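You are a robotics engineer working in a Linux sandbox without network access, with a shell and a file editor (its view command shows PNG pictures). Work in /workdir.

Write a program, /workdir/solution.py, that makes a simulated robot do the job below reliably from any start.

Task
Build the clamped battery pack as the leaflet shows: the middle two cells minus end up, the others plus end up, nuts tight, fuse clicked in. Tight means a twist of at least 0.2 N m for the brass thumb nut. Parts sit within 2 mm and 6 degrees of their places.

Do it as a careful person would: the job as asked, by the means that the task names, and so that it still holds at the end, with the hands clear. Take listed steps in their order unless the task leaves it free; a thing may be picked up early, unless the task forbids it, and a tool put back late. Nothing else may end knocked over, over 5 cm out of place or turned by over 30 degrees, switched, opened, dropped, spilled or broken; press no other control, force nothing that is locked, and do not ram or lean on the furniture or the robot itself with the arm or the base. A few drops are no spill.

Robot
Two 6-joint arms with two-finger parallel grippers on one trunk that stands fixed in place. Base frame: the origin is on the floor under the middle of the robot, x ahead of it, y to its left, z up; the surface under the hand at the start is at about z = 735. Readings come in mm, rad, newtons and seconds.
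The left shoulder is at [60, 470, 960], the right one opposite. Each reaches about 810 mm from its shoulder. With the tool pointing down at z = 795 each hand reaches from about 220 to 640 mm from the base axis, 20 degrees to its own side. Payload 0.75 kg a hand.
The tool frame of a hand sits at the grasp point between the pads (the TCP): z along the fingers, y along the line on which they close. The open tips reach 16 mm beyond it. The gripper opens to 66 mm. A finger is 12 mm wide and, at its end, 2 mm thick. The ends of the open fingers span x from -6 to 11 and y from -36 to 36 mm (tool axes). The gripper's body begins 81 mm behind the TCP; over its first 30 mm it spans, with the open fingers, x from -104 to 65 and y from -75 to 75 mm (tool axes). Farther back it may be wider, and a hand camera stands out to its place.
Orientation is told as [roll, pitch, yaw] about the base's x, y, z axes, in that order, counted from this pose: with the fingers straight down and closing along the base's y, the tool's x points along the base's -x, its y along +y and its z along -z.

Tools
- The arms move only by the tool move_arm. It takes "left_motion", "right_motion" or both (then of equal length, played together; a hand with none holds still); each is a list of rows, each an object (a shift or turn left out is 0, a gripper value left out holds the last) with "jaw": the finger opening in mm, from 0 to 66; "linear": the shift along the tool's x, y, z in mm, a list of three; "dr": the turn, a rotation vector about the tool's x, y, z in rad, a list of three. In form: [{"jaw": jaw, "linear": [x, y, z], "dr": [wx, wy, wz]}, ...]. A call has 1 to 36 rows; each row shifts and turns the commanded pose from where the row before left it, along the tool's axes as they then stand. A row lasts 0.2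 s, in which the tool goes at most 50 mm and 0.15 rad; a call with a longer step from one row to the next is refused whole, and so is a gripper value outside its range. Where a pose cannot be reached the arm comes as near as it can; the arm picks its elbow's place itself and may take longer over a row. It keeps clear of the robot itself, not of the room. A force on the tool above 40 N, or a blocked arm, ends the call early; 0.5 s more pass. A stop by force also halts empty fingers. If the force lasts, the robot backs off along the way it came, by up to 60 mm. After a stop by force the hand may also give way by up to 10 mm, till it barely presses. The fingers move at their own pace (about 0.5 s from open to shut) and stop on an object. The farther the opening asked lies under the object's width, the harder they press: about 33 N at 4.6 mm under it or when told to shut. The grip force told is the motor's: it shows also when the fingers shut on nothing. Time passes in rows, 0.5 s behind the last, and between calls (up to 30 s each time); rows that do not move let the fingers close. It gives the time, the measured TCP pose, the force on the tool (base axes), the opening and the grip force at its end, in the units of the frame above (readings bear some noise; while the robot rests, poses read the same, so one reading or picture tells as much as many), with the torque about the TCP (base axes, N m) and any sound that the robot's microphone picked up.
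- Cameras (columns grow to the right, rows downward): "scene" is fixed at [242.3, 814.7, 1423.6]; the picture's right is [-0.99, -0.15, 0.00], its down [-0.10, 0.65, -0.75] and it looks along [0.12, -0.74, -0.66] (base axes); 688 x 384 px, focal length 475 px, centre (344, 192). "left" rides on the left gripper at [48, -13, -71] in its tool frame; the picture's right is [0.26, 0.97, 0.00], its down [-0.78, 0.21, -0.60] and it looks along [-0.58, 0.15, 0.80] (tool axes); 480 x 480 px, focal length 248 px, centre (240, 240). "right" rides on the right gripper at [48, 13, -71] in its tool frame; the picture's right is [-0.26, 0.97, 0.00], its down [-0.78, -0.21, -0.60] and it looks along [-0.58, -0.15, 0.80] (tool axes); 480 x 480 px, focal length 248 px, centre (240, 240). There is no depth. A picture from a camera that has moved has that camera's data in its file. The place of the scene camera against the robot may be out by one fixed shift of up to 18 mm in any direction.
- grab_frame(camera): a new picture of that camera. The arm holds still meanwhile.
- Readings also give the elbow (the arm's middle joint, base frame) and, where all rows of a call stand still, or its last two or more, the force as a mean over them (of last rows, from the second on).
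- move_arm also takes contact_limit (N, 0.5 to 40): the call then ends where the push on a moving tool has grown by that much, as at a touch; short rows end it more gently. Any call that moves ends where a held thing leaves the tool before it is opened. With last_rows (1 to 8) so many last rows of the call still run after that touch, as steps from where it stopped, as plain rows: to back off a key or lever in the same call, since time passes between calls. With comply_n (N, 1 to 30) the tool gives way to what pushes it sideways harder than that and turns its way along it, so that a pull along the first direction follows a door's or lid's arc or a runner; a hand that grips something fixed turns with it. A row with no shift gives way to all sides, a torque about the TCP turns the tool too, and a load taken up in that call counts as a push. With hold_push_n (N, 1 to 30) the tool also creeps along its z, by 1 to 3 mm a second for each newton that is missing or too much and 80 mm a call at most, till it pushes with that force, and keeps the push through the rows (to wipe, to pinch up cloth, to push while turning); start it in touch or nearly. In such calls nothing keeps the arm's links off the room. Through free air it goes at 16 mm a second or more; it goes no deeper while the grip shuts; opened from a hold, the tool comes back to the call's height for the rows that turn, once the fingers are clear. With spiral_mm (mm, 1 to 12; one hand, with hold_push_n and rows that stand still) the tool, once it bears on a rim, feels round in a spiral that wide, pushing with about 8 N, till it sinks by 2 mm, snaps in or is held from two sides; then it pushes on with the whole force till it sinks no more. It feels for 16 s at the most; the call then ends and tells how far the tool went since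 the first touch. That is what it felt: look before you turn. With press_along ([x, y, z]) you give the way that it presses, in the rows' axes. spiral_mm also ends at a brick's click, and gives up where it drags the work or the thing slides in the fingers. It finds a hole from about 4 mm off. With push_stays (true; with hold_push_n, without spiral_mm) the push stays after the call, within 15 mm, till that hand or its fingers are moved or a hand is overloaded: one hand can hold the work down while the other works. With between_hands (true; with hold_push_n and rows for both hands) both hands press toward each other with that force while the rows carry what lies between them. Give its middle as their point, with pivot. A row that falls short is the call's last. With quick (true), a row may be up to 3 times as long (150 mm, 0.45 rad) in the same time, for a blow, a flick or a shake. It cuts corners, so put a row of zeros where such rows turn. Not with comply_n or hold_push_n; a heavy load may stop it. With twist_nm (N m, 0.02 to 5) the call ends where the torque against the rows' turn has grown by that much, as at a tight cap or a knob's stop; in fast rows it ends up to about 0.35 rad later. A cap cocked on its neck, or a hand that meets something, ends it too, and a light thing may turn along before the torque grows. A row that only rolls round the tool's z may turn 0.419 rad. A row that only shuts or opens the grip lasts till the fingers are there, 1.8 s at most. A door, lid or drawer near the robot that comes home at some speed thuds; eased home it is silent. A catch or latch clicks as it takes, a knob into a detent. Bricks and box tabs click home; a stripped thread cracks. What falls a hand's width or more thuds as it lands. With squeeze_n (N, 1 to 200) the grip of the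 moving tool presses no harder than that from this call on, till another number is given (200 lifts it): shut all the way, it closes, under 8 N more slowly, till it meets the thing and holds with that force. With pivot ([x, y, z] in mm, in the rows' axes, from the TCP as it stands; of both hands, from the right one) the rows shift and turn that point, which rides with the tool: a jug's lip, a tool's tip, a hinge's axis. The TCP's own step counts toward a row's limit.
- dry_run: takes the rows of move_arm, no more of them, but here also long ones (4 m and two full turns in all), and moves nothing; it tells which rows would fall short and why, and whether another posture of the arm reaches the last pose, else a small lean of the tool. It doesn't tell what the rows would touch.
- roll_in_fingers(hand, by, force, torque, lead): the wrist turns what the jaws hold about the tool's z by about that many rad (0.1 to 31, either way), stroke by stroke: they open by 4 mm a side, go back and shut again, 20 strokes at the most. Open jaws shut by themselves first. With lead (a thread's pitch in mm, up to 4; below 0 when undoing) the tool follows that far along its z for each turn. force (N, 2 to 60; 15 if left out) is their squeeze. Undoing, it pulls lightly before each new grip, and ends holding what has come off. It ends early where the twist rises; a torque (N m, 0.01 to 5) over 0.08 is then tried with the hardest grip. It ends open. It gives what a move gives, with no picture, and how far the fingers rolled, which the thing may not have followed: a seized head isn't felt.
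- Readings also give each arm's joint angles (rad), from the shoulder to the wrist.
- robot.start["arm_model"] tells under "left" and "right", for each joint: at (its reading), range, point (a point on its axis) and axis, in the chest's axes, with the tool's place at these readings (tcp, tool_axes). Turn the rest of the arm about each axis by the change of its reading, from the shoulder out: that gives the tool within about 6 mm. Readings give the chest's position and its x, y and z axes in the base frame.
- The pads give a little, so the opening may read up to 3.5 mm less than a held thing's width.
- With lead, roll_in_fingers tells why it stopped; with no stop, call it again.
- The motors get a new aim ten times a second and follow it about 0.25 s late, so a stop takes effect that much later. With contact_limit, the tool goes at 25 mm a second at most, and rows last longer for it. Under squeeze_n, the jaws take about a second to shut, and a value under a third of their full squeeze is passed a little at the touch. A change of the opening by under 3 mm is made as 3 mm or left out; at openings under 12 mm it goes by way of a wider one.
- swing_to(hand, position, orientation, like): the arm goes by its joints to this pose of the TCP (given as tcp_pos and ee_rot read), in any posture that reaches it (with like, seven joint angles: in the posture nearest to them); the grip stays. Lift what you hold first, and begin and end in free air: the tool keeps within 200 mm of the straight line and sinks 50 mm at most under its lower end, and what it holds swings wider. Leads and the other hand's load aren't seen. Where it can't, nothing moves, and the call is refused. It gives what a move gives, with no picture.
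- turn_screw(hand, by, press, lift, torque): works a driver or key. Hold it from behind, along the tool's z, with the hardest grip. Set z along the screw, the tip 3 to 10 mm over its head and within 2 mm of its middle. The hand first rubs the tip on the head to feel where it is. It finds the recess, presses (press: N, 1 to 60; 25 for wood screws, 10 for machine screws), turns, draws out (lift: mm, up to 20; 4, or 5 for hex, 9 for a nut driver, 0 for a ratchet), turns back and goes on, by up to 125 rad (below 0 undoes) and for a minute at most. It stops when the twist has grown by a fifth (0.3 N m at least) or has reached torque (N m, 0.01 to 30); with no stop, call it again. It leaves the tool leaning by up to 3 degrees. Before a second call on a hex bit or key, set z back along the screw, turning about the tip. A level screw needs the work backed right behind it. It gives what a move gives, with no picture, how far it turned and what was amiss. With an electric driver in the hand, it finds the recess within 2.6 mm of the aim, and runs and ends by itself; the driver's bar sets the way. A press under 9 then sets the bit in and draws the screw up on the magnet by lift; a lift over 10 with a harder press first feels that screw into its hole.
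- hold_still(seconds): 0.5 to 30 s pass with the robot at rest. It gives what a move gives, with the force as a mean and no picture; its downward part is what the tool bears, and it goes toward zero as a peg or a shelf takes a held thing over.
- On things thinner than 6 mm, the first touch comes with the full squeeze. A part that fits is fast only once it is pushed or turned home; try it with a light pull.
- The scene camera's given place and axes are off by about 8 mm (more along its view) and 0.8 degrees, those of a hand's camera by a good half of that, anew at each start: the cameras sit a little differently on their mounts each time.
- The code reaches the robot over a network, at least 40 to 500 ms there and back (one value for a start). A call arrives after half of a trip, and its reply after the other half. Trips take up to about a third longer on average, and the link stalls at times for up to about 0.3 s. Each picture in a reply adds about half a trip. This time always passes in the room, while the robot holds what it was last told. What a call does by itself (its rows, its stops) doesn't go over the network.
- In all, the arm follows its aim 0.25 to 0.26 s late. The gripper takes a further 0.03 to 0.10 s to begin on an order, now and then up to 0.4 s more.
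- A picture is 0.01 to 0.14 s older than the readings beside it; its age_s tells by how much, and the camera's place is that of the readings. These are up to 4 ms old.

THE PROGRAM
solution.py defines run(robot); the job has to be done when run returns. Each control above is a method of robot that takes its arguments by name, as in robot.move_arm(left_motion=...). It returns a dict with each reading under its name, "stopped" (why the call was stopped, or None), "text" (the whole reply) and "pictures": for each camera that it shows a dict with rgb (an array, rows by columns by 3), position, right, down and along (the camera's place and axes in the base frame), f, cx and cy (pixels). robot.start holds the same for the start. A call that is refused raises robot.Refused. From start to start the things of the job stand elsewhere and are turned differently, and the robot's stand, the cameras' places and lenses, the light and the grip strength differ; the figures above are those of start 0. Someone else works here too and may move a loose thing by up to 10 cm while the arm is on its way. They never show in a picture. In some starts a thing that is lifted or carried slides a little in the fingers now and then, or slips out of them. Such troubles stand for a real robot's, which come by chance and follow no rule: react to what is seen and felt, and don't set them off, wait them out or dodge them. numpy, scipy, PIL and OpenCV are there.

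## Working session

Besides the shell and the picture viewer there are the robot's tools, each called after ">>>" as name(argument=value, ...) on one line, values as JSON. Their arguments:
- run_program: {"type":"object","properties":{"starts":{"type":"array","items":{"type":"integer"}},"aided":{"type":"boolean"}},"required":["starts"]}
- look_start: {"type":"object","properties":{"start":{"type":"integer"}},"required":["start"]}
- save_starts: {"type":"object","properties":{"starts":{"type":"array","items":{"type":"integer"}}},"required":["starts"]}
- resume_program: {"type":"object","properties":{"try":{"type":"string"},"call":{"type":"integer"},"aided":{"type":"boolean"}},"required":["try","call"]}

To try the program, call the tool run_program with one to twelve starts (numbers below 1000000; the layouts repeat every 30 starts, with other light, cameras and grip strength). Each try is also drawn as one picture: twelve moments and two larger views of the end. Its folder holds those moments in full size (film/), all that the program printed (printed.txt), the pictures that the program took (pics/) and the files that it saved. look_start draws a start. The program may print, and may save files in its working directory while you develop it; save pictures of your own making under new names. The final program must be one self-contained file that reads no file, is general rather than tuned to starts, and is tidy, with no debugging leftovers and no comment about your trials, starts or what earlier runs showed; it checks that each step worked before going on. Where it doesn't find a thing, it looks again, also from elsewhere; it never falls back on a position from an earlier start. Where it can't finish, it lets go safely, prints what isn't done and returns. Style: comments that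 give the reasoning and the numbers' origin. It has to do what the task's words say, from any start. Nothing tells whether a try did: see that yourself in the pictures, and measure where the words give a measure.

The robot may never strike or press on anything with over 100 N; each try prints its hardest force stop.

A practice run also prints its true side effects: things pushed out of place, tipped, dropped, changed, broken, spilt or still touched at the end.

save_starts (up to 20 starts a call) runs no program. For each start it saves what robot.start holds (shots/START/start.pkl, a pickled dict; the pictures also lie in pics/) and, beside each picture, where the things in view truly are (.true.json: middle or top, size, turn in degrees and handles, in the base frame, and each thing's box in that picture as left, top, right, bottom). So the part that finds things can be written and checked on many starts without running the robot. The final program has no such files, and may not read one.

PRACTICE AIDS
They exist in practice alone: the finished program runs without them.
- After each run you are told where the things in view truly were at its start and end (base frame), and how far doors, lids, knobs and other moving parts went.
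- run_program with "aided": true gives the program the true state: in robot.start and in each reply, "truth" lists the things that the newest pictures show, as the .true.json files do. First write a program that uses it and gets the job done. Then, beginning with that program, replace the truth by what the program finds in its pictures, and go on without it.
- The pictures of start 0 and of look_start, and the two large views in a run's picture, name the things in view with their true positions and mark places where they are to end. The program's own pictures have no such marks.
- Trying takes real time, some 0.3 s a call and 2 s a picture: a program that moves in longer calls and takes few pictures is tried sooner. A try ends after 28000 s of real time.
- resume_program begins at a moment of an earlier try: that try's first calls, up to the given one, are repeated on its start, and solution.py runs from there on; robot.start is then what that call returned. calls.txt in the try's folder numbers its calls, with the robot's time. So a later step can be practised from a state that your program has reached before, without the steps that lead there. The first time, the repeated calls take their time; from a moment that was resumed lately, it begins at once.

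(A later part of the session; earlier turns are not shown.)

```bash
cd /workdir && cat src/d_vision.py
```

```text
# ---------------------------------------------------------------------------
# Vision.  A part is found by its colour and outline, then its edges are
# fitted to the picture to a fraction of a pixel.
# ---------------------------------------------------------------------------
SIGHT_RANGE = 470.0       # farther off, a pixel covers 2 mm and the small parts blur
MAP_PITCH = 2.0
MAP = np.stack(np.meshgrid(*(np.arange(*span, MAP_PITCH) for span in BENCH), indexing='ij'), -1)


class Fit:
    """A shape's pose in a camera's frame, and what the picture alone says about it."""

    def __init__(self, view, place, slope, misfit, share, shown):
        self.arm, self.joints, self.place = view.arm, view.joints, place
        self.share = share       # of the edges that should show, so many were found
        self.shown = shown       # of all edges that face the camera, so many are not hidden
        self.merit = share - np.abs(misfit).mean() / 2
        basis, self.root = np.linalg.qr(slope)
        self.offset = basis.T @ misfit

    def misfit(self, place):
        """Six numbers, in standard deviations, for how badly another pose would match the picture."""
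        return self.root @ unstep(inv(self.place) @ place) - self.offset

    @property
    def pose(self):
        return self.arm.camera_at(self.joints, self.arm.errors) @ self.place


class View:
    """One picture of a hand camera."""

    def __init__(self, picture, arm, hiding=(1, -1)):
        self.picture, self.rgb, self.focal = picture, picture['rgb'], picture['f']
        self.centre = np.array([picture['cx'], picture['cy']]) - 0.5
        self.arm, self.joints, self.jaw = arm, arm.joints, arm.jaw
        self.smooth = cv2.GaussianBlur(self.rgb.astype('f4'), (0, 0), 0.6)
        # Brightness and two colour differences: copper on wood differs in colour more than in brightness.
        self.image = cv2.transform(self.smooth, np.array([[.33, .34, .33], [1, -1, 0], [.4, .4, -.8]], 'f4'))
        self.covered, self.colours = np.zeros(self.rgb.shape[:2], 'u1'), {}
        for corners in finger_hulls(self.jaw) if arm.mount is not None else ():
            if np.sign(corners[:, 1].mean()) in hiding:
                self.cover(carry(inv(arm.mount), corners), 3)

    @property
    def camera(self):
        return self.arm.camera_at(self.joints, self.arm.errors)

    def cover(self, points, margin):
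        """Leave out what a convex thing with these corners (camera frame) covers."""
        cv2.fillConvexPoly(self.covered, self.hull(points), 1)
        cv2.polylines(self.covered, [self.hull(points)], True, 1, 2 * margin)

    def hull(self, points):
        return cv2.convexHull(np.clip(self.pixels(points), -3000, 3000).round().astype('i4'))

    def pixels(self, points):
        return points[..., :2] / np.maximum(points[..., 2:], 1) * self.focal + self.centre

    def shows(self, pixels):
        inside = ((pixels > 3) & (pixels < np.array(self.covered.shape[::-1]) - 4)).all(-1)
        column, row = np.moveaxis(np.where(inside[..., None], pixels + 0.5, 0).astype(int), -1, 0)
        return inside & (self.covered[row, column] == 0)

    def faces(self, point):
        seen = carry(inv(self.camera), point)
        return norm(seen) < SIGHT_RANGE and np.abs(seen[:2]).max() < seen[2] * 1.1

    def outline(self, shape, place, blockers=()):
        """The edge samples that should show: points, pixels, normals in the picture, and weights."""
        eye = inv(place)[:3, 3]
        points, tangents, weights = shape.samples(eye)
        seen = carry(place, points)
        pixels = self.pixels(seen)
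        keep = self.shows(pixels) & (seen[:, 2] > 10) & ~shape.hides(points, eye)
        for other, at in blockers:
            keep &= ~other.hides(carry(inv(at), seen), inv(at)[:3, 3], 0.3)
        along = unit(self.pixels(carry(place, points + 0.1 * tangents)) - pixels)
        return points[keep], pixels[keep], along[keep, ::-1] * (1, -1), weights[keep]

    def seek_edges(self, pixels, normals, reach):
        """Offset and contrast of the most likely edge within `reach` pixels along each normal."""
        offsets = np.arange(-2 * reach - 3, 2 * reach + 4) * 0.5
        profile = 0
        for aside in (-1, 0, 1):
            at = (pixels + normals[:, ::-1] * (aside, -aside))[:, None] + normals[:, None] * offsets[:, None]
            profile = profile + cv2.remap(self.image, at.astype('f4'), None, cv2.INTER_CUBIC,
                                          borderMode=cv2.BORDER_REPLICATE) / 3
        rise, offsets = norm(profile[:, 2:] - profile[:, :-2], axis=2), offsets[2:-2]
        peak = (rise[:, 1:-1] >= rise[:, :-2]) & (rise[:, 1:-1] > rise[:, 2:])
        score = peak * np.sqrt(rise[:, 1:-1]) * np.exp(-0.7 * (offsets / reach) ** 2)
        rows, best = np.arange(len(pixels)), score.argmax(1)
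        before, top, after = (rise[rows, best + k] for k in range(3))
        found = score[rows, best] > 0
        return found * (offsets[best] + 0.25 * (before - after) / np.minimum(before - 2 * top + after, -1e-6)), found * top

    def fit(self, shape, guess, prior, blockers=(), reaches=(4, 3, 2, 2)):
        """Move a shape from a guess (camera frame) till its edges lie on the picture's.  None if too little shows."""
        place = guess
        for reach in reaches:
            points, pixels, normals, weights = self.outline(shape, place, blockers)
            if len(points) < 10:
                return None
            offsets, contrast = self.seek_edges(pixels, normals, reach)
            goals = (pixels * normals).sum(1) + offsets
            for turn in range(4):
                seen = carry(place, points)
                misfit = goals - (self.pixels(seen) * normals).sum(1)
                slope = np.c_[normals, -(normals * seen[:, :2]).sum(1) / seen[:, 2]] * self.focal / seen[:, 2:]
                slope = slope @ place[:3, :3]
                # Faint edges and outliers count less.  Neighbours err alike, hence all of 0.8 px a sample.
                trust = np.sqrt(weights / (1 + 25 / (contrast ** 2 + 1e-9)) / (1 + (4 * misfit / reach) ** 2)) / 0.8
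                slope = np.c_[slope, np.cross(points, slope)] * trust[:, None]
                if turn < 3:
                    place = place @ step(np.linalg.solve(slope.T @ slope + prior, slope.T @ (misfit * trust)
                                                         - prior @ unstep(inv(guess) @ place)))
        found = weights @ ((np.abs(misfit) < 1) & (contrast > 4))
        whole = shape.samples(inv(place)[:3, 3])[2].sum()
        return Fit(self, place, slope, misfit * trust, found / weights.sum(), weights.sum() / whole)

    def grain(self):
        """Direction of the edge at each pixel, as cosine and sine of twice its angle; fades where there is none."""
        image = cv2.GaussianBlur(self.image, (0, 0), 1.0)
        across, down = cv2.Sobel(image, -1, 1, 0) / 8, cv2.Sobel(image, -1, 0, 1) / 8
        xx, yy, xy = (across ** 2).sum(2), (down ** 2).sum(2), (across * down).sum(2)
        return np.dstack([xx - yy, 2 * xy]) / (xx + yy + 6)[..., None] * (1 - self.covered[..., None])

    def match(self, shape, places, blockers=()):
        """For many nearby poses (camera frame): how well the picture's edges run along the shape's."""
        points, _, normals, weights = self.outline(shape, places[len(places) // 2], blockers)
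        if len(points) < 10:
            return np.zeros(len(places))
        wanted = np.c_[normals[:, 0] ** 2 - normals[:, 1] ** 2, 2 * normals.prod(1)] * (weights / weights.sum())[:, None]
        return np.concatenate([(self.sample(self.grain, part, points) * wanted).sum((1, 2))
                               for part in np.array_split(places, len(places) // 4000 + 1)])

    def sample(self, image, places, points):
        seen = points @ np.swapaxes(places[:, :3, :3], 1, 2) + places[:, None, :3, 3]
        return cv2.remap(image, self.pixels(seen).astype('f4'), None, cv2.INTER_LINEAR)

    def sight(self, shape, guess, span, sink=1.0, lean=0.005, blockers=()):
        """Fit a thing that rests within `span` mm of a pose (base frame).

        Its height and tilt are taken as known to `sink` mm and `lean` rad.
        """
        camera, middle = inv(self.camera), carry(guess, shape.middle)
        still = shape.ends == 0 and abs(guess[2, 2]) > 0.9
        across = np.linspace(-span, span, 13)
        turns = [0] if still else np.linspace(-1, 1, 7) * min(0.2, span / norm(shape.middle - shape.skin, axis=1).max())
        tries = grid(across, across, sink * np.array([-1.5, 0, 1.5] if sink > 3 else [0]), turns)
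        places = camera @ pose(tries[:, :3] + middle, about(2, tries[:, 3])) @ pose(-middle) @ guess
        best = places[self.match(shape, places, [(other, camera @ at) for other, at in blockers]).argmax()]
        return self.refine(shape, self.camera @ best, spread((span, span, sink), (lean, lean, 0.1)), blockers,
                           (6, 4, 3, 2, 2) if sink > 3 else (3, 2, 2))

    def refine(self, shape, guess, prior, blockers, reaches=(3, 2, 2)):
        """Fit a thing from a close guess.  The guess, its prior and the blockers are in the base frame."""
        camera, axes = inv(self.camera), np.kron(np.eye(2), guess[:3, :3])
        return self.fit(shape, camera @ guess, axes.T @ prior @ axes, [(other, camera @ at) for other, at in blockers], reaches)

    def sight_held(self, shape, grip, doubt, blockers=()):
        """Fit the thing in the fingers.

        Between flat pads it can only shift along x and z and turn about y; `doubt` gives by about how much.
        """
        # A finger hides some of it only where the thing or the camera stands out past that finger.
        across = np.append(carry(grip, shape.skin)[:, 1], self.arm.mount[1, 3])
        view = View(self.picture, self.arm, [side for side in (1, -1) if (side * across).max() > self.jaw / 2 + 2])
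        camera, pitches = inv(self.camera), (0.8, 0.8, 0.02)
        tries = grid(*(np.arange(-n, n + 1) * pitch for n, pitch in zip(3 * (np.array(doubt) // pitches), pitches)))
        places = camera @ self.arm.hand_at(self.joints) @ pose(np.insert(tries[:, :2], 1, 0, 1), about(1, tries[:, 2])) @ grip
        blockers = [(other, camera @ at) for other, at in blockers]
        # Where the picture leaves it open, the thing has most likely not moved.
        place = places[(view.match(shape, places, blockers) - 0.015 * norm(tries / doubt, axis=1)).argmax()]
        slope = jacobian(lambda six: unstep(grip @ step(six) @ inv(grip)), np.zeros(6))[1]
        skew = 0.06 if shape is FUSE else 0.008       # the fuse's ends are too narrow for the pads to square it
        return view.fit(shape, place, slope.T @ spread((doubt[0], 0.3, doubt[1] / 2), (skew, doubt[2] / 2, skew)) @ slope,
                        blockers, (3, 2, 2))

    def tint(self):
        """Log of red over green, of blue over green, and of brightness, each against the bench's wood."""
        red, green, blue = np.moveaxis(np.log(self.smooth + 4) - self.arm.wood, -1, 0)
        return red - green, blue - green, (red + green + blue) / 3

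    def colour(self, name):
        """1 where a pixel has this colour, -1 where not.  Limits lie between the parts' measured tints."""
        if not self.colours:
            red, blue, bright = self.tint
            glare = self.smooth[..., 0] > 246        # on copper and brass, red saturates first
            self.colours = {'wood': (np.abs(red) < 0.075) & (np.abs(blue) < 0.11) & (bright > -0.8),
                            'grey': (blue > 0.13) & (blue < 0.42) & (red < -0.03),
                            'white': (blue > 0.06) & (blue < 0.42) & (red < 0.03) & (bright > -0.35),
                            'purple': blue > 0.48,
                            'orange': (red > 0.13) & (blue < 0) | glare & (blue < 0.12),
                            'yellow': (blue < -0.2) & (red < 0.22) | glare & (red < 0)}
        return (2 * self.colours[name].astype('f4') - 1) * (1 - self.covered)

    def overhead(self, image, z):
        """An image of this picture laid on the MAP, as if all in it lay so high over the bench."""
        (left, front), size = MAP[0, 0], MAP.shape[1::-1]
        plane = inv(self.camera)[:3] @ [[0, MAP_PITCH, left], [MAP_PITCH, 0, front], [0, 0, TABLE + z], [0, 0, 1]]
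        lens = np.c_[np.eye(3, 2) * self.focal, [*self.centre, 1]]
        eye, along = self.camera[:3, 3], self.camera[:3, 2]
        x, y, z = MAP[:, :1, 0] - eye[0], MAP[:1, :, 1] - eye[1], TABLE - eye[2]
        near = (x ** 2 + z ** 2 < SIGHT_RANGE ** 2 - y ** 2) & (x * along[0] + z * along[2] > 30 - y * along[1])
        return cv2.warpPerspective(image, lens @ plane, size, flags=cv2.INTER_LINEAR | cv2.WARP_INVERSE_MAP) * near

    def bare(self):
        """Where on the MAP this picture shows bare bench: the colour of wood, and no edges near."""
        shade = cv2.GaussianBlur(self.tint[2], (0, 0), 1.0)
        rough = np.hypot(cv2.Sobel(shade, -1, 1, 0), cv2.Sobel(shade, -1, 0, 1)) / 8 > 0.035
        plain = (self.colour('wood') > 0) & ~rough
        return self.overhead(cv2.erode(plain.astype('f4'), np.ones((5, 5))), 0) > 0.9

    def clear_of(self, things):
        """1 where the picture shows none of these things, else 0."""
        clear = np.ones(self.covered.shape, 'u1')
        for thing in things:
            for corners in thing.shape.hulls:
                seen = carry(inv(self.camera) @ thing.pose, corners)
                if seen[:, 2].min() > 10:
                    cv2.fillConvexPoly(clear, self.hull(seen), 0)
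        return clear

    def candidates(self, stance, known):
        """Poses on the bench where a stance's pattern of colour shows, the best first."""
        clear = self.clear_of(known)
        layers = [(self.overhead(self.colour(name) * clear, z), points, weight)
                  for name, z, points, weight in stance.pattern]
        scores, yaws = np.zeros((2, *MAP.shape[:2]))
        for yaw in [0] if stance.round else np.arange(0, math.pi, (5 if stance.shape in SLABS else 10) * DEG):
            score = 0
            for layer, points, weight in layers:
                cells = np.round(points @ rot(Z * yaw)[:2, :2].T / MAP_PITCH).astype(int)
                half = np.abs(cells).max()
                padded, (rows, columns) = np.pad(layer, half), layer.shape
                score = score + sum(padded[i:i + rows, j:j + columns] for i, j in cells + half) * (weight / len(cells))
            yaws[score > scores] = yaw
            scores = np.maximum(score, scores)
        found = []
        while len(found) < 8 and scores.max() > 0.4:
            best = np.unravel_index(scores.argmax(), scores.shape)
            found.append(flat(*MAP[best], TABLE, yaws[best]))
            scores[norm(MAP - MAP[best], axis=2) < (40 if stance.shape in SLABS else 14)] = 0
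        return found

    def polarity(self, at, blockers):
        """Above 0 where a cell at this pose has its black band at the minus end, below 0 where at the other."""
        place = inv(self.camera) @ at
        eye = inv(place)[:3, 3]
        facing = math.atan2(eye[1], eye[0]) + np.linspace(-0.8, 0.8, 9)
        votes = 0
        for z, way in ((4.5, -1), (60.5, 1)):
            points = np.c_[9 * np.cos(facing), 9 * np.sin(facing), np.full(9, z)]
            seen = carry(place, points)
            keep = self.shows(self.pixels(seen))
            for other, where in blockers:
                keep &= ~other.hides(carry(inv(where) @ at, points), inv(where)[:3] @ self.camera[:, 3], 1)
            wide = min(4, 6 * self.focal * norm(eye[:2]) / norm(seen[4]) ** 2)       # the band, in pixels
            votes += way * wide * keep @ self.sample(self.colour('purple'), place[None], points)[0] / 9
        return votes

    def likeness(self, stance, at):
        """How well the picture shows a stance's pattern at this pose: 1 is perfect."""
        place = (inv(self.camera) @ at)[None]
        return sum(weight * self.sample(self.colour(name), place, np.insert(points, 2, z, axis=1)).mean()
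                   for name, z, points, weight in stance.pattern)


def find_mount(views, sign):
    """The camera's pose in the hand frame, from the fingers at several openings."""
    along, right = unit(np.array([-0.578, 0.152 * sign, 0.802])), np.array([0.256 * sign, 0.967, 0])   # from the task
    right = unit(right - along * (along @ right))
    told = inv(pose((48, -13 * sign, -71), np.c_[right, np.cross(along, right), along])) @ TCP_TO_HAND
    hand = told
    for span in (17, 2):
        places = hand @ pose(grid(*[np.linspace(-span, span, 21)] * 3))
        hand = places[sum(view.match(finger_edges(view.jaw), places) for view in views).argmax()]
    fits = [view.fit(finger_edges(view.jaw), hand, spread(5, 0.05)) for view in views]
    if min(fit.share if fit else 0 for fit in fits) < 0.5:
        raise Trouble('the fingers do not show clearly')
    # The mount's turn is told to about a third of a degree, its place only to several mm.
    misfit = lambda six: np.concatenate([unstep(inv(told) @ hand @ step(six)) / np.repeat([6, 0.006], 3)]
                                        + [fit.misfit(hand @ step(six)) for fit in fits])
    off, slope = jacobian(misfit, np.zeros(6))
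    return inv(hand @ step(-np.linalg.lstsq(slope, off, rcond=None)[0]))


def find_wood(views):
    """The bench's colour in one camera: most of what it sees of the middle of the bench is bare wood."""
    samples = []
    for view in views:
        seen = carry(inv(view.camera), grid(np.arange(280, 620, 10), np.arange(0, 350, 10), [TABLE]))
        column, row = view.pixels(seen)[view.shows(view.pixels(seen)) & (seen[:, 2] > 10)].round().astype(int).T
        samples.append(view.smooth[row, column])
    return np.median(np.log(np.vstack(samples) + 4), 0)


def calibrate(arms, stays):
    """Fit the arms' errors to all sightings.

    A stay is a thing with the fits made while it stood untouched.  It stands
    level at a known height, so only its place and turn on the bench are free.
    """
    fits = [fit for stay in stays for fit in stay.fits]
    owner = np.array([k for k, stay in enumerate(stays) for _ in stay.fits])
    camera = np.array([arms.index(fit.arm) for fit in fits])
    joints, roots, offsets, undo = (np.array(list(map(get, fits))) for get in (
        lambda f: f.joints, lambda f: f.root, lambda f: f.offset, lambda f: inv(f.place)))

    def misfits(error, move):
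        cameras = np.zeros((len(fits), 4, 4))
        for k, arm in enumerate(arms):
            cameras[camera == k] = arm.camera_at(joints[camera == k], arm.errors + error)
        poses = np.array([stay.pose for stay in stays])
        poses = pose(poses[:, :3, 3] + (*move[:2], 0), rot(Z * move[2]) @ poses[:, :3, :3])
        return (roots @ unstep(undo @ inv(cameras) @ poses[owner])[..., None])[..., 0] - offsets

    count = len(ERROR_SPREAD)
    for _ in range(5):
        off, slope = jacobian(lambda v: misfits(v[:count], v[count:]).ravel(), np.zeros(count + 3))
        off, slope = off.reshape(-1, 6), slope.reshape(len(fits), 6, -1)
        badness = (off ** 2).sum(1)
        trust = 1 / np.sqrt(1 + badness / max(12, 2 * np.median(badness)))      # a wrong match must not count
        full = np.zeros((len(fits), 6, 2 * count + 3 * len(stays)))
        for row, part, k, j in zip(full, slope, camera, owner):
            row[:, k * count:(k + 1) * count], row[:, 2 * count + 3 * j:][:, :3] = part[:, :count], part[:, count:]
        full = (full * trust[:, None, None]).reshape(6 * len(fits), -1)
        hold = np.r_[ERROR_SPREAD, ERROR_SPREAD, np.tile([50, 50, 0.1], len(stays))] ** -2.0
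        known = np.r_[arms[0].errors, arms[1].errors, np.zeros(3 * len(stays))]
        change = -np.linalg.solve(full.T @ full + np.diag(hold), full.T @ (off * trust[:, None]).ravel() + hold * known)
        for k, arm in enumerate(arms):
            arm.errors = arm.errors + change[k * count:(k + 1) * count]
        for stay, (x, y, yaw) in zip(stays, change[2 * count:].reshape(-1, 3)):
            stay.pose = pose(stay.pose[:3, 3] + (x, y, 0), rot(Z * yaw) @ stay.pose[:3, :3])
    return badness
```

```bash
cd /workdir && cat src/e_world.py src/f_plan.py
```

```text
# ---------------------------------------------------------------------------
# What is on the bench.
# ---------------------------------------------------------------------------
class Thing:
    def __init__(self, shape, at):
        self.shape, self.pose = shape, at
        self.fits = []           # the sightings since it was last touched
        self.grip = None         # its pose in the hand frame, while it is held
        self.seat = None         # its pose in the pack, once it is built in

    @property
    def middle(self):
        return carry(self.pose, self.shape.middle)

    @property
    def skin(self):
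        return carry(self.pose, self.shape.skin)

    @property
    def underside(self):
        """How high over the bench its lowest point is."""
        return self.skin[:, 2].min() - TABLE

    def footprint(self):
        """The part of the MAP under it."""
        corners = (self.skin[:, 1::-1] - MAP[0, 0, ::-1]) / MAP_PITCH
        return cv2.fillConvexPoly(np.zeros(MAP.shape[:2], 'u1'), cv2.convexHull(corners.round().astype('i4')), 1) > 0


def good(fit, share=0.8, shown=0.4):
    return fit is not None and fit.share > share and fit.shown > shown


def best_of(fits):
    return max((fit for fit in fits if fit), key=lambda fit: fit.merit, default=None)


def distance_to(region):
    """For each cell of the MAP, how far off the nearest cell of a region is."""
    return cv2.distanceTransform((~region).astype('u1'), cv2.DIST_L2, 5) * MAP_PITCH


def levelled(at, like):
    """A measured pose, with the height and tilt of the pose that it is known to resemble."""
    return pose((*at[:2, 3], like[2, 3]), rot(Z * yaw_of(at @ inv(like))) @ like[:3, :3])


class World:
    """The parts that have been found, and the lie of the bench round them."""

    def __init__(self, arms):
        self.arms, self.things = arms, []
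        self.stays = []                              # things, each with its sightings at one place
        self.bare = np.zeros(MAP.shape[:2], bool)    # where there is nothing but the bench and loose parts
        self.relief = np.zeros((0, 3))               # points on top of whatever else there is
        self.last_seen = {}                          # for each shape, where one of them went missing

    def all(self, shape):
        return [thing for thing in self.things if thing.shape is shape]

    def missing(self):
        return [shape for shape, count in COUNTS.items() if len(self.all(shape)) < count]

    def touch(self, thing):
        """The thing may be moved from now on, so later sightings do not go with the earlier ones."""
        if thing in self.stays:
            stay = self.stays[self.stays.index(thing)] = Thing(thing.shape, thing.pose)
            stay.fits, thing.fits = thing.fits, []

    def calibrate(self):
        if any(stay.fits for stay in self.stays):
            calibrate(self.arms, [stay for stay in self.stays if stay.fits])

    def blockers(self, but, at):
        """What may hide a thing at this pose: the other things near it, and the block round a cell."""
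        near = [(thing.shape, thing.pose) for thing in self.things
                if thing is not but and norm(thing.middle[:2] - at[:2, 3]) < 150]
        if but.shape is CELL and abs(carry(at, CELL.middle)[2] - TABLE - BLOCK_FLOOR - CELL.middle[2]) < 2:
            near.append((WELL, flat(*at[:2, 3], TABLE)))
        return near

    def sight(self, view, thing, span, sink=1.0, lean=0.005):
        return view.sight(thing.shape, thing.pose, span, sink, lean, self.blockers(thing, thing.pose))

    def find_bearings(self, views):
        """Calibrate roughly on the four big parts, which can be told even from a camera that is 6 degrees out."""
        stays = []
        for stance in STANCES[:len(SLABS)]:
            fits = {view: best_of(view.sight(stance.shape, at @ rest, 10, sink=10, lean=0.05)
                                  for at in view.candidates(stance, [])[:3] for rest in stance.rests) for view in views}
            fits = {view: fit for view, fit in fits.items() if good(fit, 0.85, 0.6)}
            if fits:
                first = best_of(fits.values()).pose
                stays.append(Thing(stance.shape, flat(*first[:2, 3], TABLE, yaw_of(first))))
                for view, fit in fits.items():
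                    if stance.shape.ends == 2 and fit.pose[:3, 0] @ first[:3, 0] < 0:
                        fit = view.fit(stance.shape, fit.place @ EITHER_WAY[1], spread(5, 0.05))
                    stays[-1].fits.append(fit)
        if stays:
            calibrate(self.arms, stays)
        return stays

    def discover(self, shape, views, usual=True):
        """Add the things of this shape that the pictures show, the most convincing first."""
        trials = []
        for stance in STANCES:
            for view in views if stance.shape is shape and stance.usual == usual else ():
                for at in view.candidates(stance, self.things):
                    if any(stance is other and norm(at[:2, 3] - spot) < 6 for _, other, spot, _ in trials):
                        continue
                    fits = {self.sight(view, Thing(shape, at @ rest), 6): rest for rest in stance.rests}
                    fit = best_of(fits)
                    if good(fit, 0.72, 0.3):
                        thing = Thing(shape, levelled(fit.pose, at @ fits[fit]))
                        at = thing.pose @ inv(fits[fit])
                        self.orient(thing, views)
                        trials.append((self.weigh(thing, stance, at, views), stance, at[:2, 3], thing))
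        before = len(self.things)
        for weight, _, _, thing in sorted(trials, key=lambda trial: -trial[0]):
            if weight > 0.25 and shape in self.missing() and not self.overlaps(thing):
                self.things.append(thing)
                self.stays.append(thing)
        if len(self.things) > before and shape in self.missing():       # the new ones explain what they hide
            self.discover(shape, views, usual)

    def review(self, views):
        """Forget the loose things that these pictures should show and do not, and add those that are missing."""
        for thing in [thing for thing in self.things if thing.seat is None and thing.grip is None]:
            fits = [self.sight(view, thing, 5) for view in views if view.faces(thing.middle)]
            fits = [fit for fit in fits if good(fit, 0, 0.6)]
            if fits and not any(good(fit, 0.6) for fit in fits):
                self.forget(thing)
        for usual in (True, False):
            for shape in self.missing():
                self.discover(shape, views, usual)
        self.chart(views)

    def forget(self, thing):
        self.touch(thing)
        self.things.remove(thing)
        self.last_seen[thing.shape] = thing.middle

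    def weigh(self, thing, stance, at, views):
        """The evidence for a thing.  A true part has its edges and colours in every picture that shows its place."""
        total = 0
        for view in views:
            fit = self.sight(view, thing, 3) if view.faces(thing.middle) else None
            if fit and fit.shown > 0.3:
                likeness = view.likeness(stance, fit.pose @ inv(thing.pose) @ at) / fit.shown ** 0.5
                total += fit.shown * (2 * (fit.share - 0.8) + max(likeness - 0.45, -0.35))      # glare spoils colours
                if good(fit):
                    thing.fits.append(fit)
        return total

    def overlaps(self, thing):
        inner = distance_to(~thing.footprint()) > 3
        return any((inner & other.footprint()).any() for other in self.things if other.grip is None)

    def orient(self, thing, views):
        """Some parts look much the same when turned.  Tells whether the pictures speak for the turned pose, and takes it."""
        if thing.shape not in LOOKALIKE:
            return False
        turned, votes = thing.pose @ LOOKALIKE[thing.shape], 0
        blockers = self.blockers(thing, thing.pose)
        for view in views:
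            fits = [view.sight(thing.shape, at, 3, blockers=blockers) for at in (thing.pose, turned) if view.faces(thing.middle)]
            if fits and all(good(fit, 0.5, 0.3) for fit in fits):
                votes += (view.polarity(fits[0].pose, blockers) if thing.shape is CELL
                          else fits[0].shown * (fits[0].merit - fits[1].merit))
        if votes < 0:
            thing.pose, thing.fits = turned, []
        return votes < 0

    def chart(self, views):
        """Map the bare bench.  All else is taken to rise from its edge as steeply as the leaflet, 4 in 1."""
        self.bare |= np.any([view.bare() for view in views], 0)
        # The leaflet stands at the back, and the tallest of the other things are bottles of 88 mm.
        tallest = np.select([MAP[..., 0] < 250, MAP[..., 0] < 600], [0.0, 90.0], 300.0)
        for thing in self.things:
            near = distance_to(thing.footprint())
            if thing.underside < 2:
                self.bare |= near < 12               # its shadow, and the bench that it hides
            elif thing.seat is None and thing.grip is None:
                self.bare &= near > 8
                tallest[near < 30] = RACK if thing.shape in PLATES else BLOCK_TOP
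        self.relief = np.dstack([MAP, np.minimum(4 * distance_to(self.bare) - 16, tallest)])[::4, ::4].reshape(-1, 3)
        self.relief = self.relief[self.relief[:, 2] > 0] + Z * TABLE

    def solids(self, but):
        """Points on all things but this one."""
        return np.vstack([thing.skin for thing in self.things if thing is not but] + [np.zeros((0, 3))])

    def spots(self, thing, rest, margin):
        """Poses in which a thing could be set down, resting so, with this much bare bench round it."""
        taken = np.any([~self.bare] + [other.footprint() for other in self.things if other is not thing], 0)
        free = distance_to(taken | (MAP[..., 0] < 245))
        any_way = thing.shape.ends == 0 and abs(rest[2, 2]) > 0.5
        x, y, yaw = grid(np.arange(265, 560, 12), np.arange(-220, 400, 12), [0] if any_way else np.arange(16) * math.pi / 8).T
        spots = pose(np.c_[x, y, 0 * x + TABLE], about(2, yaw)) @ rest
        for point in thing.shape.skin[::len(thing.shape.skin) // 150 + 1]:
            cells = ((spots[:, :2, :3] @ point + spots[:, :2, 3] - MAP[0, 0]) / MAP_PITCH).round().astype(int)
            spots = spots[free[cells[:, 0], cells[:, 1]] > margin]
        return spots


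# ---------------------------------------------------------------------------
# Planning: which hand takes a thing, how, and by what way.
# Costs have no unit.  For scale, leaning the hand by 20 degrees costs 1.
# ---------------------------------------------------------------------------
LEANS = np.array([0, 10, 18, 26, 34, 41, 47]) * DEG
STEEP_LEANS = np.r_[LEANS, np.array([54, 70, 90]) * DEG]       # for what may be found lying on its side
PICK_PLAY, PLACE_PLAY = 10.0, 5.0      # how much wider than a thing the fingers are opened
HOVER = 45.0                           # from this far back a thing is looked at before it is taken
RELAY_COST = 7.0                       # of setting a thing down to take it anew
# The rest of the hand in its own frame, as measured in pictures of it: rail, camera, stalk, housing and wrist.
HAND_BOXES = np.array([[(-31.3, -77, -116), (11.7, 77, -84.7)], [(40, -25, -108), (62, -3, -86)],
                       [(10, -20, -105), (50, 8, -97)], [(-110, -21, -149), (-68, 21, -103)],
                       [(-70, -35, -260), (35, 35, -116)]])
BLADE, KNUCKLE = (np.unique(ConvexHull(corners).equations.round(6), axis=0) for corners in finger_hulls(0)[::2])
HAND_CORNERS = np.vstack([grid(*box.T) for box in HAND_BOXES])


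class Grips:
    """The ways to hold a shape.  `hands[i, k]` is the hand's pose in its frame; k runs over its symmetries."""

    def __init__(self, shape, *pinches):
        rows = [row for pinch in pinches for row in pinch]
        turns = {1: 1, 2: 2, 0: 16}[shape.ends]
        symmetries = self.turns = pose(axes=about(2, np.arange(turns) * 2 * math.pi / turns))
        if shape is SLEEVE:
            symmetries = np.vstack([symmetries, symmetries @ pose(Z * 46, rot(X * math.pi))])
        hands, self.widths, self.costs, self.leans = map(np.array, zip(*rows))
        self.hands = symmetries @ hands[:, None]
        if shape in (NARROW, WIDE):      # leaning fingers get only a corner onto 4 mm of copper
            self.costs += 2 * (self.leans / (20 * DEG)) ** 2
        # A nut has to be held square to be screwed on, and a frame held by its holes cannot be built in.
        self.builds = (self.leans == 0) if shape is NUT else self.costs < 2


def pinch(point, width, yaws=(0,), floor=0.0, cost=0.0, past=4.0, leans=LEANS, frame=pose()):
    """Grips that close across y (turned by a yaw) at a point, leaning either way about the line of closing.

    The tips reach `past` the point, but their corners, 4.9 mm to each side, stay above `floor`.
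    """
    for yaw, lean in grid(np.array(yaws) * DEG, np.r_[leans, -leans[1:]]):
        hand = pose(point, rot(Z * yaw) @ rot(Y * lean) @ POINT_DOWN) @ pose(Z * past)
        hand[2, 3] = max(hand[2, 3], floor + 4.9 * abs(math.sin(lean)))
        yield frame @ hand, width, cost, lean


def across(width, floor, yaws=(0,), shifts=(0, -9, 9, -26, 26)):
    """Pinches of a flat part's sides; off its middle, it is more apt to tip in the fingers."""
    return [pinch((x, 0, floor), width, yaws, floor, abs(x) / 20) for x in shifts]


GRIPS = {shape: Grips(shape, *pinches) for shape, pinches in {
    BASE: [pinch((x, 0, 86), 5.8, range(0, 360, 30)) for x in (-ROD_X, ROD_X)],
    NARROW: across(46, 1.1, shifts=[0]),
    WIDE: across(46, 1.1, shifts=[0, -8, 8]),
    LOWER: across(56, 3.5) + [pinch((12, 12, 10), 6, (90, 270), cost=2)],
    UPPER: across(56, 2.2, (0, 180)) + [pinch((-12, 12, 6), 7.7, (90, 270), 2.2, cost=2)],
    TERMINAL: across(56, 2.2, (0, 180)) + [pinch((0, 0, 14), 14, (0, 180), 10.5, 0.3),
                                           pinch((0, 0, 14), 34, (90, 270), 10.5, 0.6)],
    CELL: [pinch((0, 0, 59), 18, leans=STEEP_LEANS, frame=frame) for frame in (pose(), END_OVER_END)],
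    SLEEVE: [pinch((0, 0, 36), 16, leans=STEEP_LEANS)],
    # The wrist rolls about the TCP, so that and not the middle of the fingertips goes over the nut's axis.
    NUT: [pinch((-TCP_TO_HAND[0, 3], 0, 7), NUT_WIDTH, floor=3)],
    # A fuse that lies flat is taken by its ends, leaning one way, and stood up by leaning the other way.
    FUSE: [pinch((x, 0, 23), 8.7, cost=abs(x) / 7, leans=STEEP_LEANS) for x in (0, -7, 7)]
    + [pinch((0, 0, z), 28.6, [90], cost=cost, past=past, leans=STEEP_LEANS) for z, past, cost in ((22, 4, 0.5), (19, 0, 1.5))],
}.items()}


def opening(width, play=PICK_PLAY):
    return min(WIDEST, width + play)


def room(arm, hand, jaw, points, blades=True):
    """How far the points are from the hand, at least.  Its bulky parts are taken 3 mm larger."""
    points = carry(inv(hand), points) * (1, arm.sign, 1)      # the right hand mirrors the left
    points = points[(points[:, 2] < 30) & (np.abs(points[:, :2] + (25, 0)) < 115).all(1)]
    gaps = [np.maximum(low - points, points - high).max(1) - 3 for low, high in HAND_BOXES]
    points[:, 1] = np.abs(points[:, 1]) - jaw / 2
    gaps += [(points @ piece[:, :3].T + piece[:, 3]).max(1) for piece in (KNUCKLE, BLADE)[:1 + blades]]
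    return np.min(gaps, initial=30.0)


def strain(arm, hands):
    """Cost of the arm's posture for hand poses; infinite where it cannot be had, or not held over the bench."""
    _, _, elbow, forearm, _, roll = np.moveaxis(arm.joints_for(hands), -1, 0)
    lean = np.arccos(np.clip(-hands[..., 2, 2], -1, 1))
    cost = (lean / (20 * DEG)) ** 2 / 2 + (np.maximum(0.75 - elbow, 0) / 0.3) ** 2 + forearm ** 2 / 2 + roll ** 2 / 20
    lowest = (hands[..., 2, :3] @ HAND_CORNERS[1::2].T).min(-1) + hands[..., 2, 3]
    clear = (lowest > TABLE + 8) & (hands[..., 2, 3] - 4.9 * np.sin(lean) > TABLE + 0.3)
    level = np.abs(hands[..., 2, 1]) < 0.1       # both fingertips at one height
    return np.where(arm.reaches(hands, 0.015) & clear & level & (lean < 60 * DEG), cost, np.inf)


def ease(arm, shape, at, rise=0.0):
    """Cost of every grip of a thing at a pose (or at many), where it must also be able to `rise`."""
    hands = at[..., None, None, :, :] @ GRIPS[shape].hands
    cost = strain(arm, hands)
    return np.where(arm.reaches(pose(Z * rise) @ hands), cost, np.inf) if rise else cost


def carrying_cost(arms, shape, start, end, rise=None):
    """By reach alone, the least cost of taking a thing between poses.  With a `rise`, it is built in at the end."""
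    grips = GRIPS[shape]
    cost = grips.costs if rise is None else np.where(grips.builds, grips.costs, np.inf)
    return np.min([(ease(arm, shape, start).min(-1) + ease(arm, shape, end, rise).min(-1) + cost).min(-1)
                   for arm in arms], 0)


class Move:
    """A plan: the arm, its hand's pose in the thing's frame, and the thing's first and last pose in the fingers."""

    def __init__(self, cost, arm=None, grip=None, width=None, start=None, end=None):
        self.cost, self.arm, self.grip, self.width, self.start, self.end = cost, arm, grip, width, start, end


def plan_move(world, thing, start, end, rise=None):
    """The best way to take a thing from one pose to another in one go, or None."""
    grips, solids = GRIPS[thing.shape], world.solids(thing)

    def best_turn(arm, row, at, costs, play):
        jaw, best = opening(grips.widths[row], play), (np.inf, None)
        near, rough = (points[norm(points[:, :2] - at[:2, 3], axis=1) < 260] for points in (solids, world.relief))
        for turn in np.argsort(costs):
            if costs[turn] >= best[0]:
                break
            grip = grips.hands[row, turn]
            hand = at @ grip
            gap, doubt = (room(arm, hand, jaw, points[points[:, 2] > hand[2, 3] + 1.5]) for points in (near, rough))
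            gap = min(gap, room(arm, grip, jaw, thing.shape.skin, blades=False) + 4)
            # A light part may be brushed by a fingertip.  The relief is a guess, so it forbids nothing.
            cost = costs[turn] + 6 * math.exp(-gap / 3) + 4 * math.exp(-doubt / 12) if gap > -2 else np.inf
            best = min(best, (cost, grip), key=lambda pair: pair[0])
        return best

    options = []
    for arm in world.arms:
        picks, places = ease(arm, thing.shape, start), ease(arm, thing.shape, end, rise)
        options += [(picks[row].min() + places[row].min() + cost, arm, row, picks[row], places[row])
                    for row, cost in enumerate(grips.costs) if rise is None or grips.builds[row]]
    best = Move(np.inf)
    for least, arm, row, picks, places in sorted(options, key=lambda option: option[0]):
        if least < best.cost:
            first, grip = best_turn(arm, row, start, picks, PICK_PLAY)
            second, last_grip = best_turn(arm, row, end, places, PLACE_PLAY)
            if first + second + grips.costs[row] < best.cost:
                best = Move(first + second + grips.costs[row], arm, grip, grips.widths[row], start,
                            end @ last_grip @ inv(grip))
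    return best if best.arm else None


def rests_on_bench(shape):
    return [rest for stance in STANCES for rest in stance.rests
            if stance.shape is shape and carry(rest, shape.skin)[:, 2].min() < 1]


def plan_relay(world, thing, start, end, rise):
    """The best way to a free spot from which the thing can be built in, or None."""
    shape = thing.shape
    spots = np.vstack([world.spots(thing, rest, 16) for rest in rests_on_bench(shape)])
    spots = spots[np.linspace(0, len(spots) - 1, min(len(spots), 900)).astype(int)]
    tall = np.vstack([world.solids(thing), world.relief])
    tall = tall[tall[:, 2] > TABLE + 40][::5, :2]
    costs = (carrying_cost(world.arms, shape, start, spots) + carrying_cost(world.arms, shape, spots, end, rise)
             + norm(spots[:, :2, 3] - start[:2, 3], axis=1) / 400
             + [6 * np.exp(-norm(tall - spot[:2, 3], axis=1).min() / 40) for spot in spots])
    moves = []
    for k in np.argsort(costs)[:160:4]:
        if costs[k] + RELAY_COST + len(moves) / 2 >= min((move.cost for move in moves), default=np.inf):
            break
        move = plan_move(world, thing, start, spots[k])
        onward = move and plan_move(world, thing, spots[k], end, rise)
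        if onward:
            move.cost += onward.cost + RELAY_COST
            moves.append(move)
    return min(moves, key=lambda move: move.cost, default=None)


def drawn_in(arm, hand, least=0.0):
    """The hand pose moved toward its shoulder by so much, and further till it can be reached."""
    inward = np.append(unit((shoulder(arm.sign) - hand[:3, 3])[:2]), 0)
    hands = pose(np.arange(least, 250, 5)[:, None] * inward) @ hand
    return hands[arm.reaches(hands).argmax()]


def sweep(joints):
    """Rows of joint angles through these waypoints, easing in and out of each."""
    rows = []
    for a, b in zip(joints, joints[1:]):
        # At the fastest, 0.13 rad a row, and 0.075 rad (about 40 mm) for the three joints that carry the hand.
        count = int(np.max(np.abs(b - a) / np.repeat([0.075, 0.13], 3)) * math.pi / 2) + 2
        if np.abs(b - a).max() > 1e-3:
            rows += list(a + (b - a) * (1 - np.cos(np.linspace(0, math.pi, count + 1)[1:, None])) / 2)
    return np.array(rows or joints[-1:])


def route(world, arm, goal):
    """Rows of joint angles to a hand pose: up, across with room to spare, and down."""
    points = np.vstack([world.solids(arm.held)[::2], world.relief])
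    load = carry(arm.held.grip, np.vstack(arm.held.shape.hulls)) if arm.held else np.zeros((1, 3))
    low, high = load.min(0), load.max(0)
    best = np.inf, None
    for rise, pull in grid(np.arange(0, 200, 20), [0, 50, 110]):
        cost = rise / 40 + pull / 50
        if cost >= best[0]:
            continue
        level = min(arm.hand[2, 3], goal[2, 3]) + rise
        first, last = (pose(Z * max(0, level - end[2, 3])) @ end for end in (arm.hand, goal))
        ways = arm.joints_for(np.array([drawn_in(arm, first), drawn_in(arm, first, pull),
                                        drawn_in(arm, last, pull), drawn_in(arm, last)]))
        for hand in arm.hand_at(sweep(ways)[::2]):
            near = points[norm(points[:, :2] - hand[:2, 3], axis=1) < 240]
            seen = carry(inv(hand), near)
            gap = min(room(arm, hand, max(arm.jaw, 20), near), carry(hand, load)[:, 2].min() - TABLE - BLOCK_TOP,
                      np.maximum(low - seen, seen - high).max(1).min(initial=30))
            cost += max(0, 24 - gap) ** 2 / 40      # in motion the hand strays by 10 mm and more
        if cost < best[0]:
            best = cost, ways
    first, last = arm.hand_at(best[1][[0, -1]])
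    return np.vstack([arm.straight(arm.hand, first, 20), sweep(best[1]), arm.straight(last, goal, 20)])


def plan_site(world, base, steps):
    """The move that brings the base to where the job is easiest, or None if it does best where it is."""
    spots = world.spots(base, pose(), 18)
    stretch = sum(norm(spots[:, :2, 3] - shoulder(arm.sign)[:2], axis=1) ** 4 for arm in world.arms)
    spots = np.vstack([base.pose[None], spots[np.argsort(stretch)[:400:2]]])
    costs, loose = np.r_[0, np.full(len(spots) - 1, RELAY_COST)], list(world.things)
    for task in steps:
        thing = next(thing for thing in loose if task.takes(thing))
        loose.remove(thing)
        seats = spots @ task.seat
        builds = np.where(GRIPS[task.shape].builds, GRIPS[task.shape].costs, np.inf)
        onward = np.min([(ease(arm, task.shape, seats, task.rise).min(-1) + builds).min(-1) for arm in world.arms], 0)
        costs += np.minimum(carrying_cost(world.arms, task.shape, thing.pose, seats, task.rise), onward + RELAY_COST + 2)
    for k in np.argsort(costs)[:40]:
        move = plan_move(world, base, base.pose, spots[k]) if k else None
        if move or not k:
            return move
```

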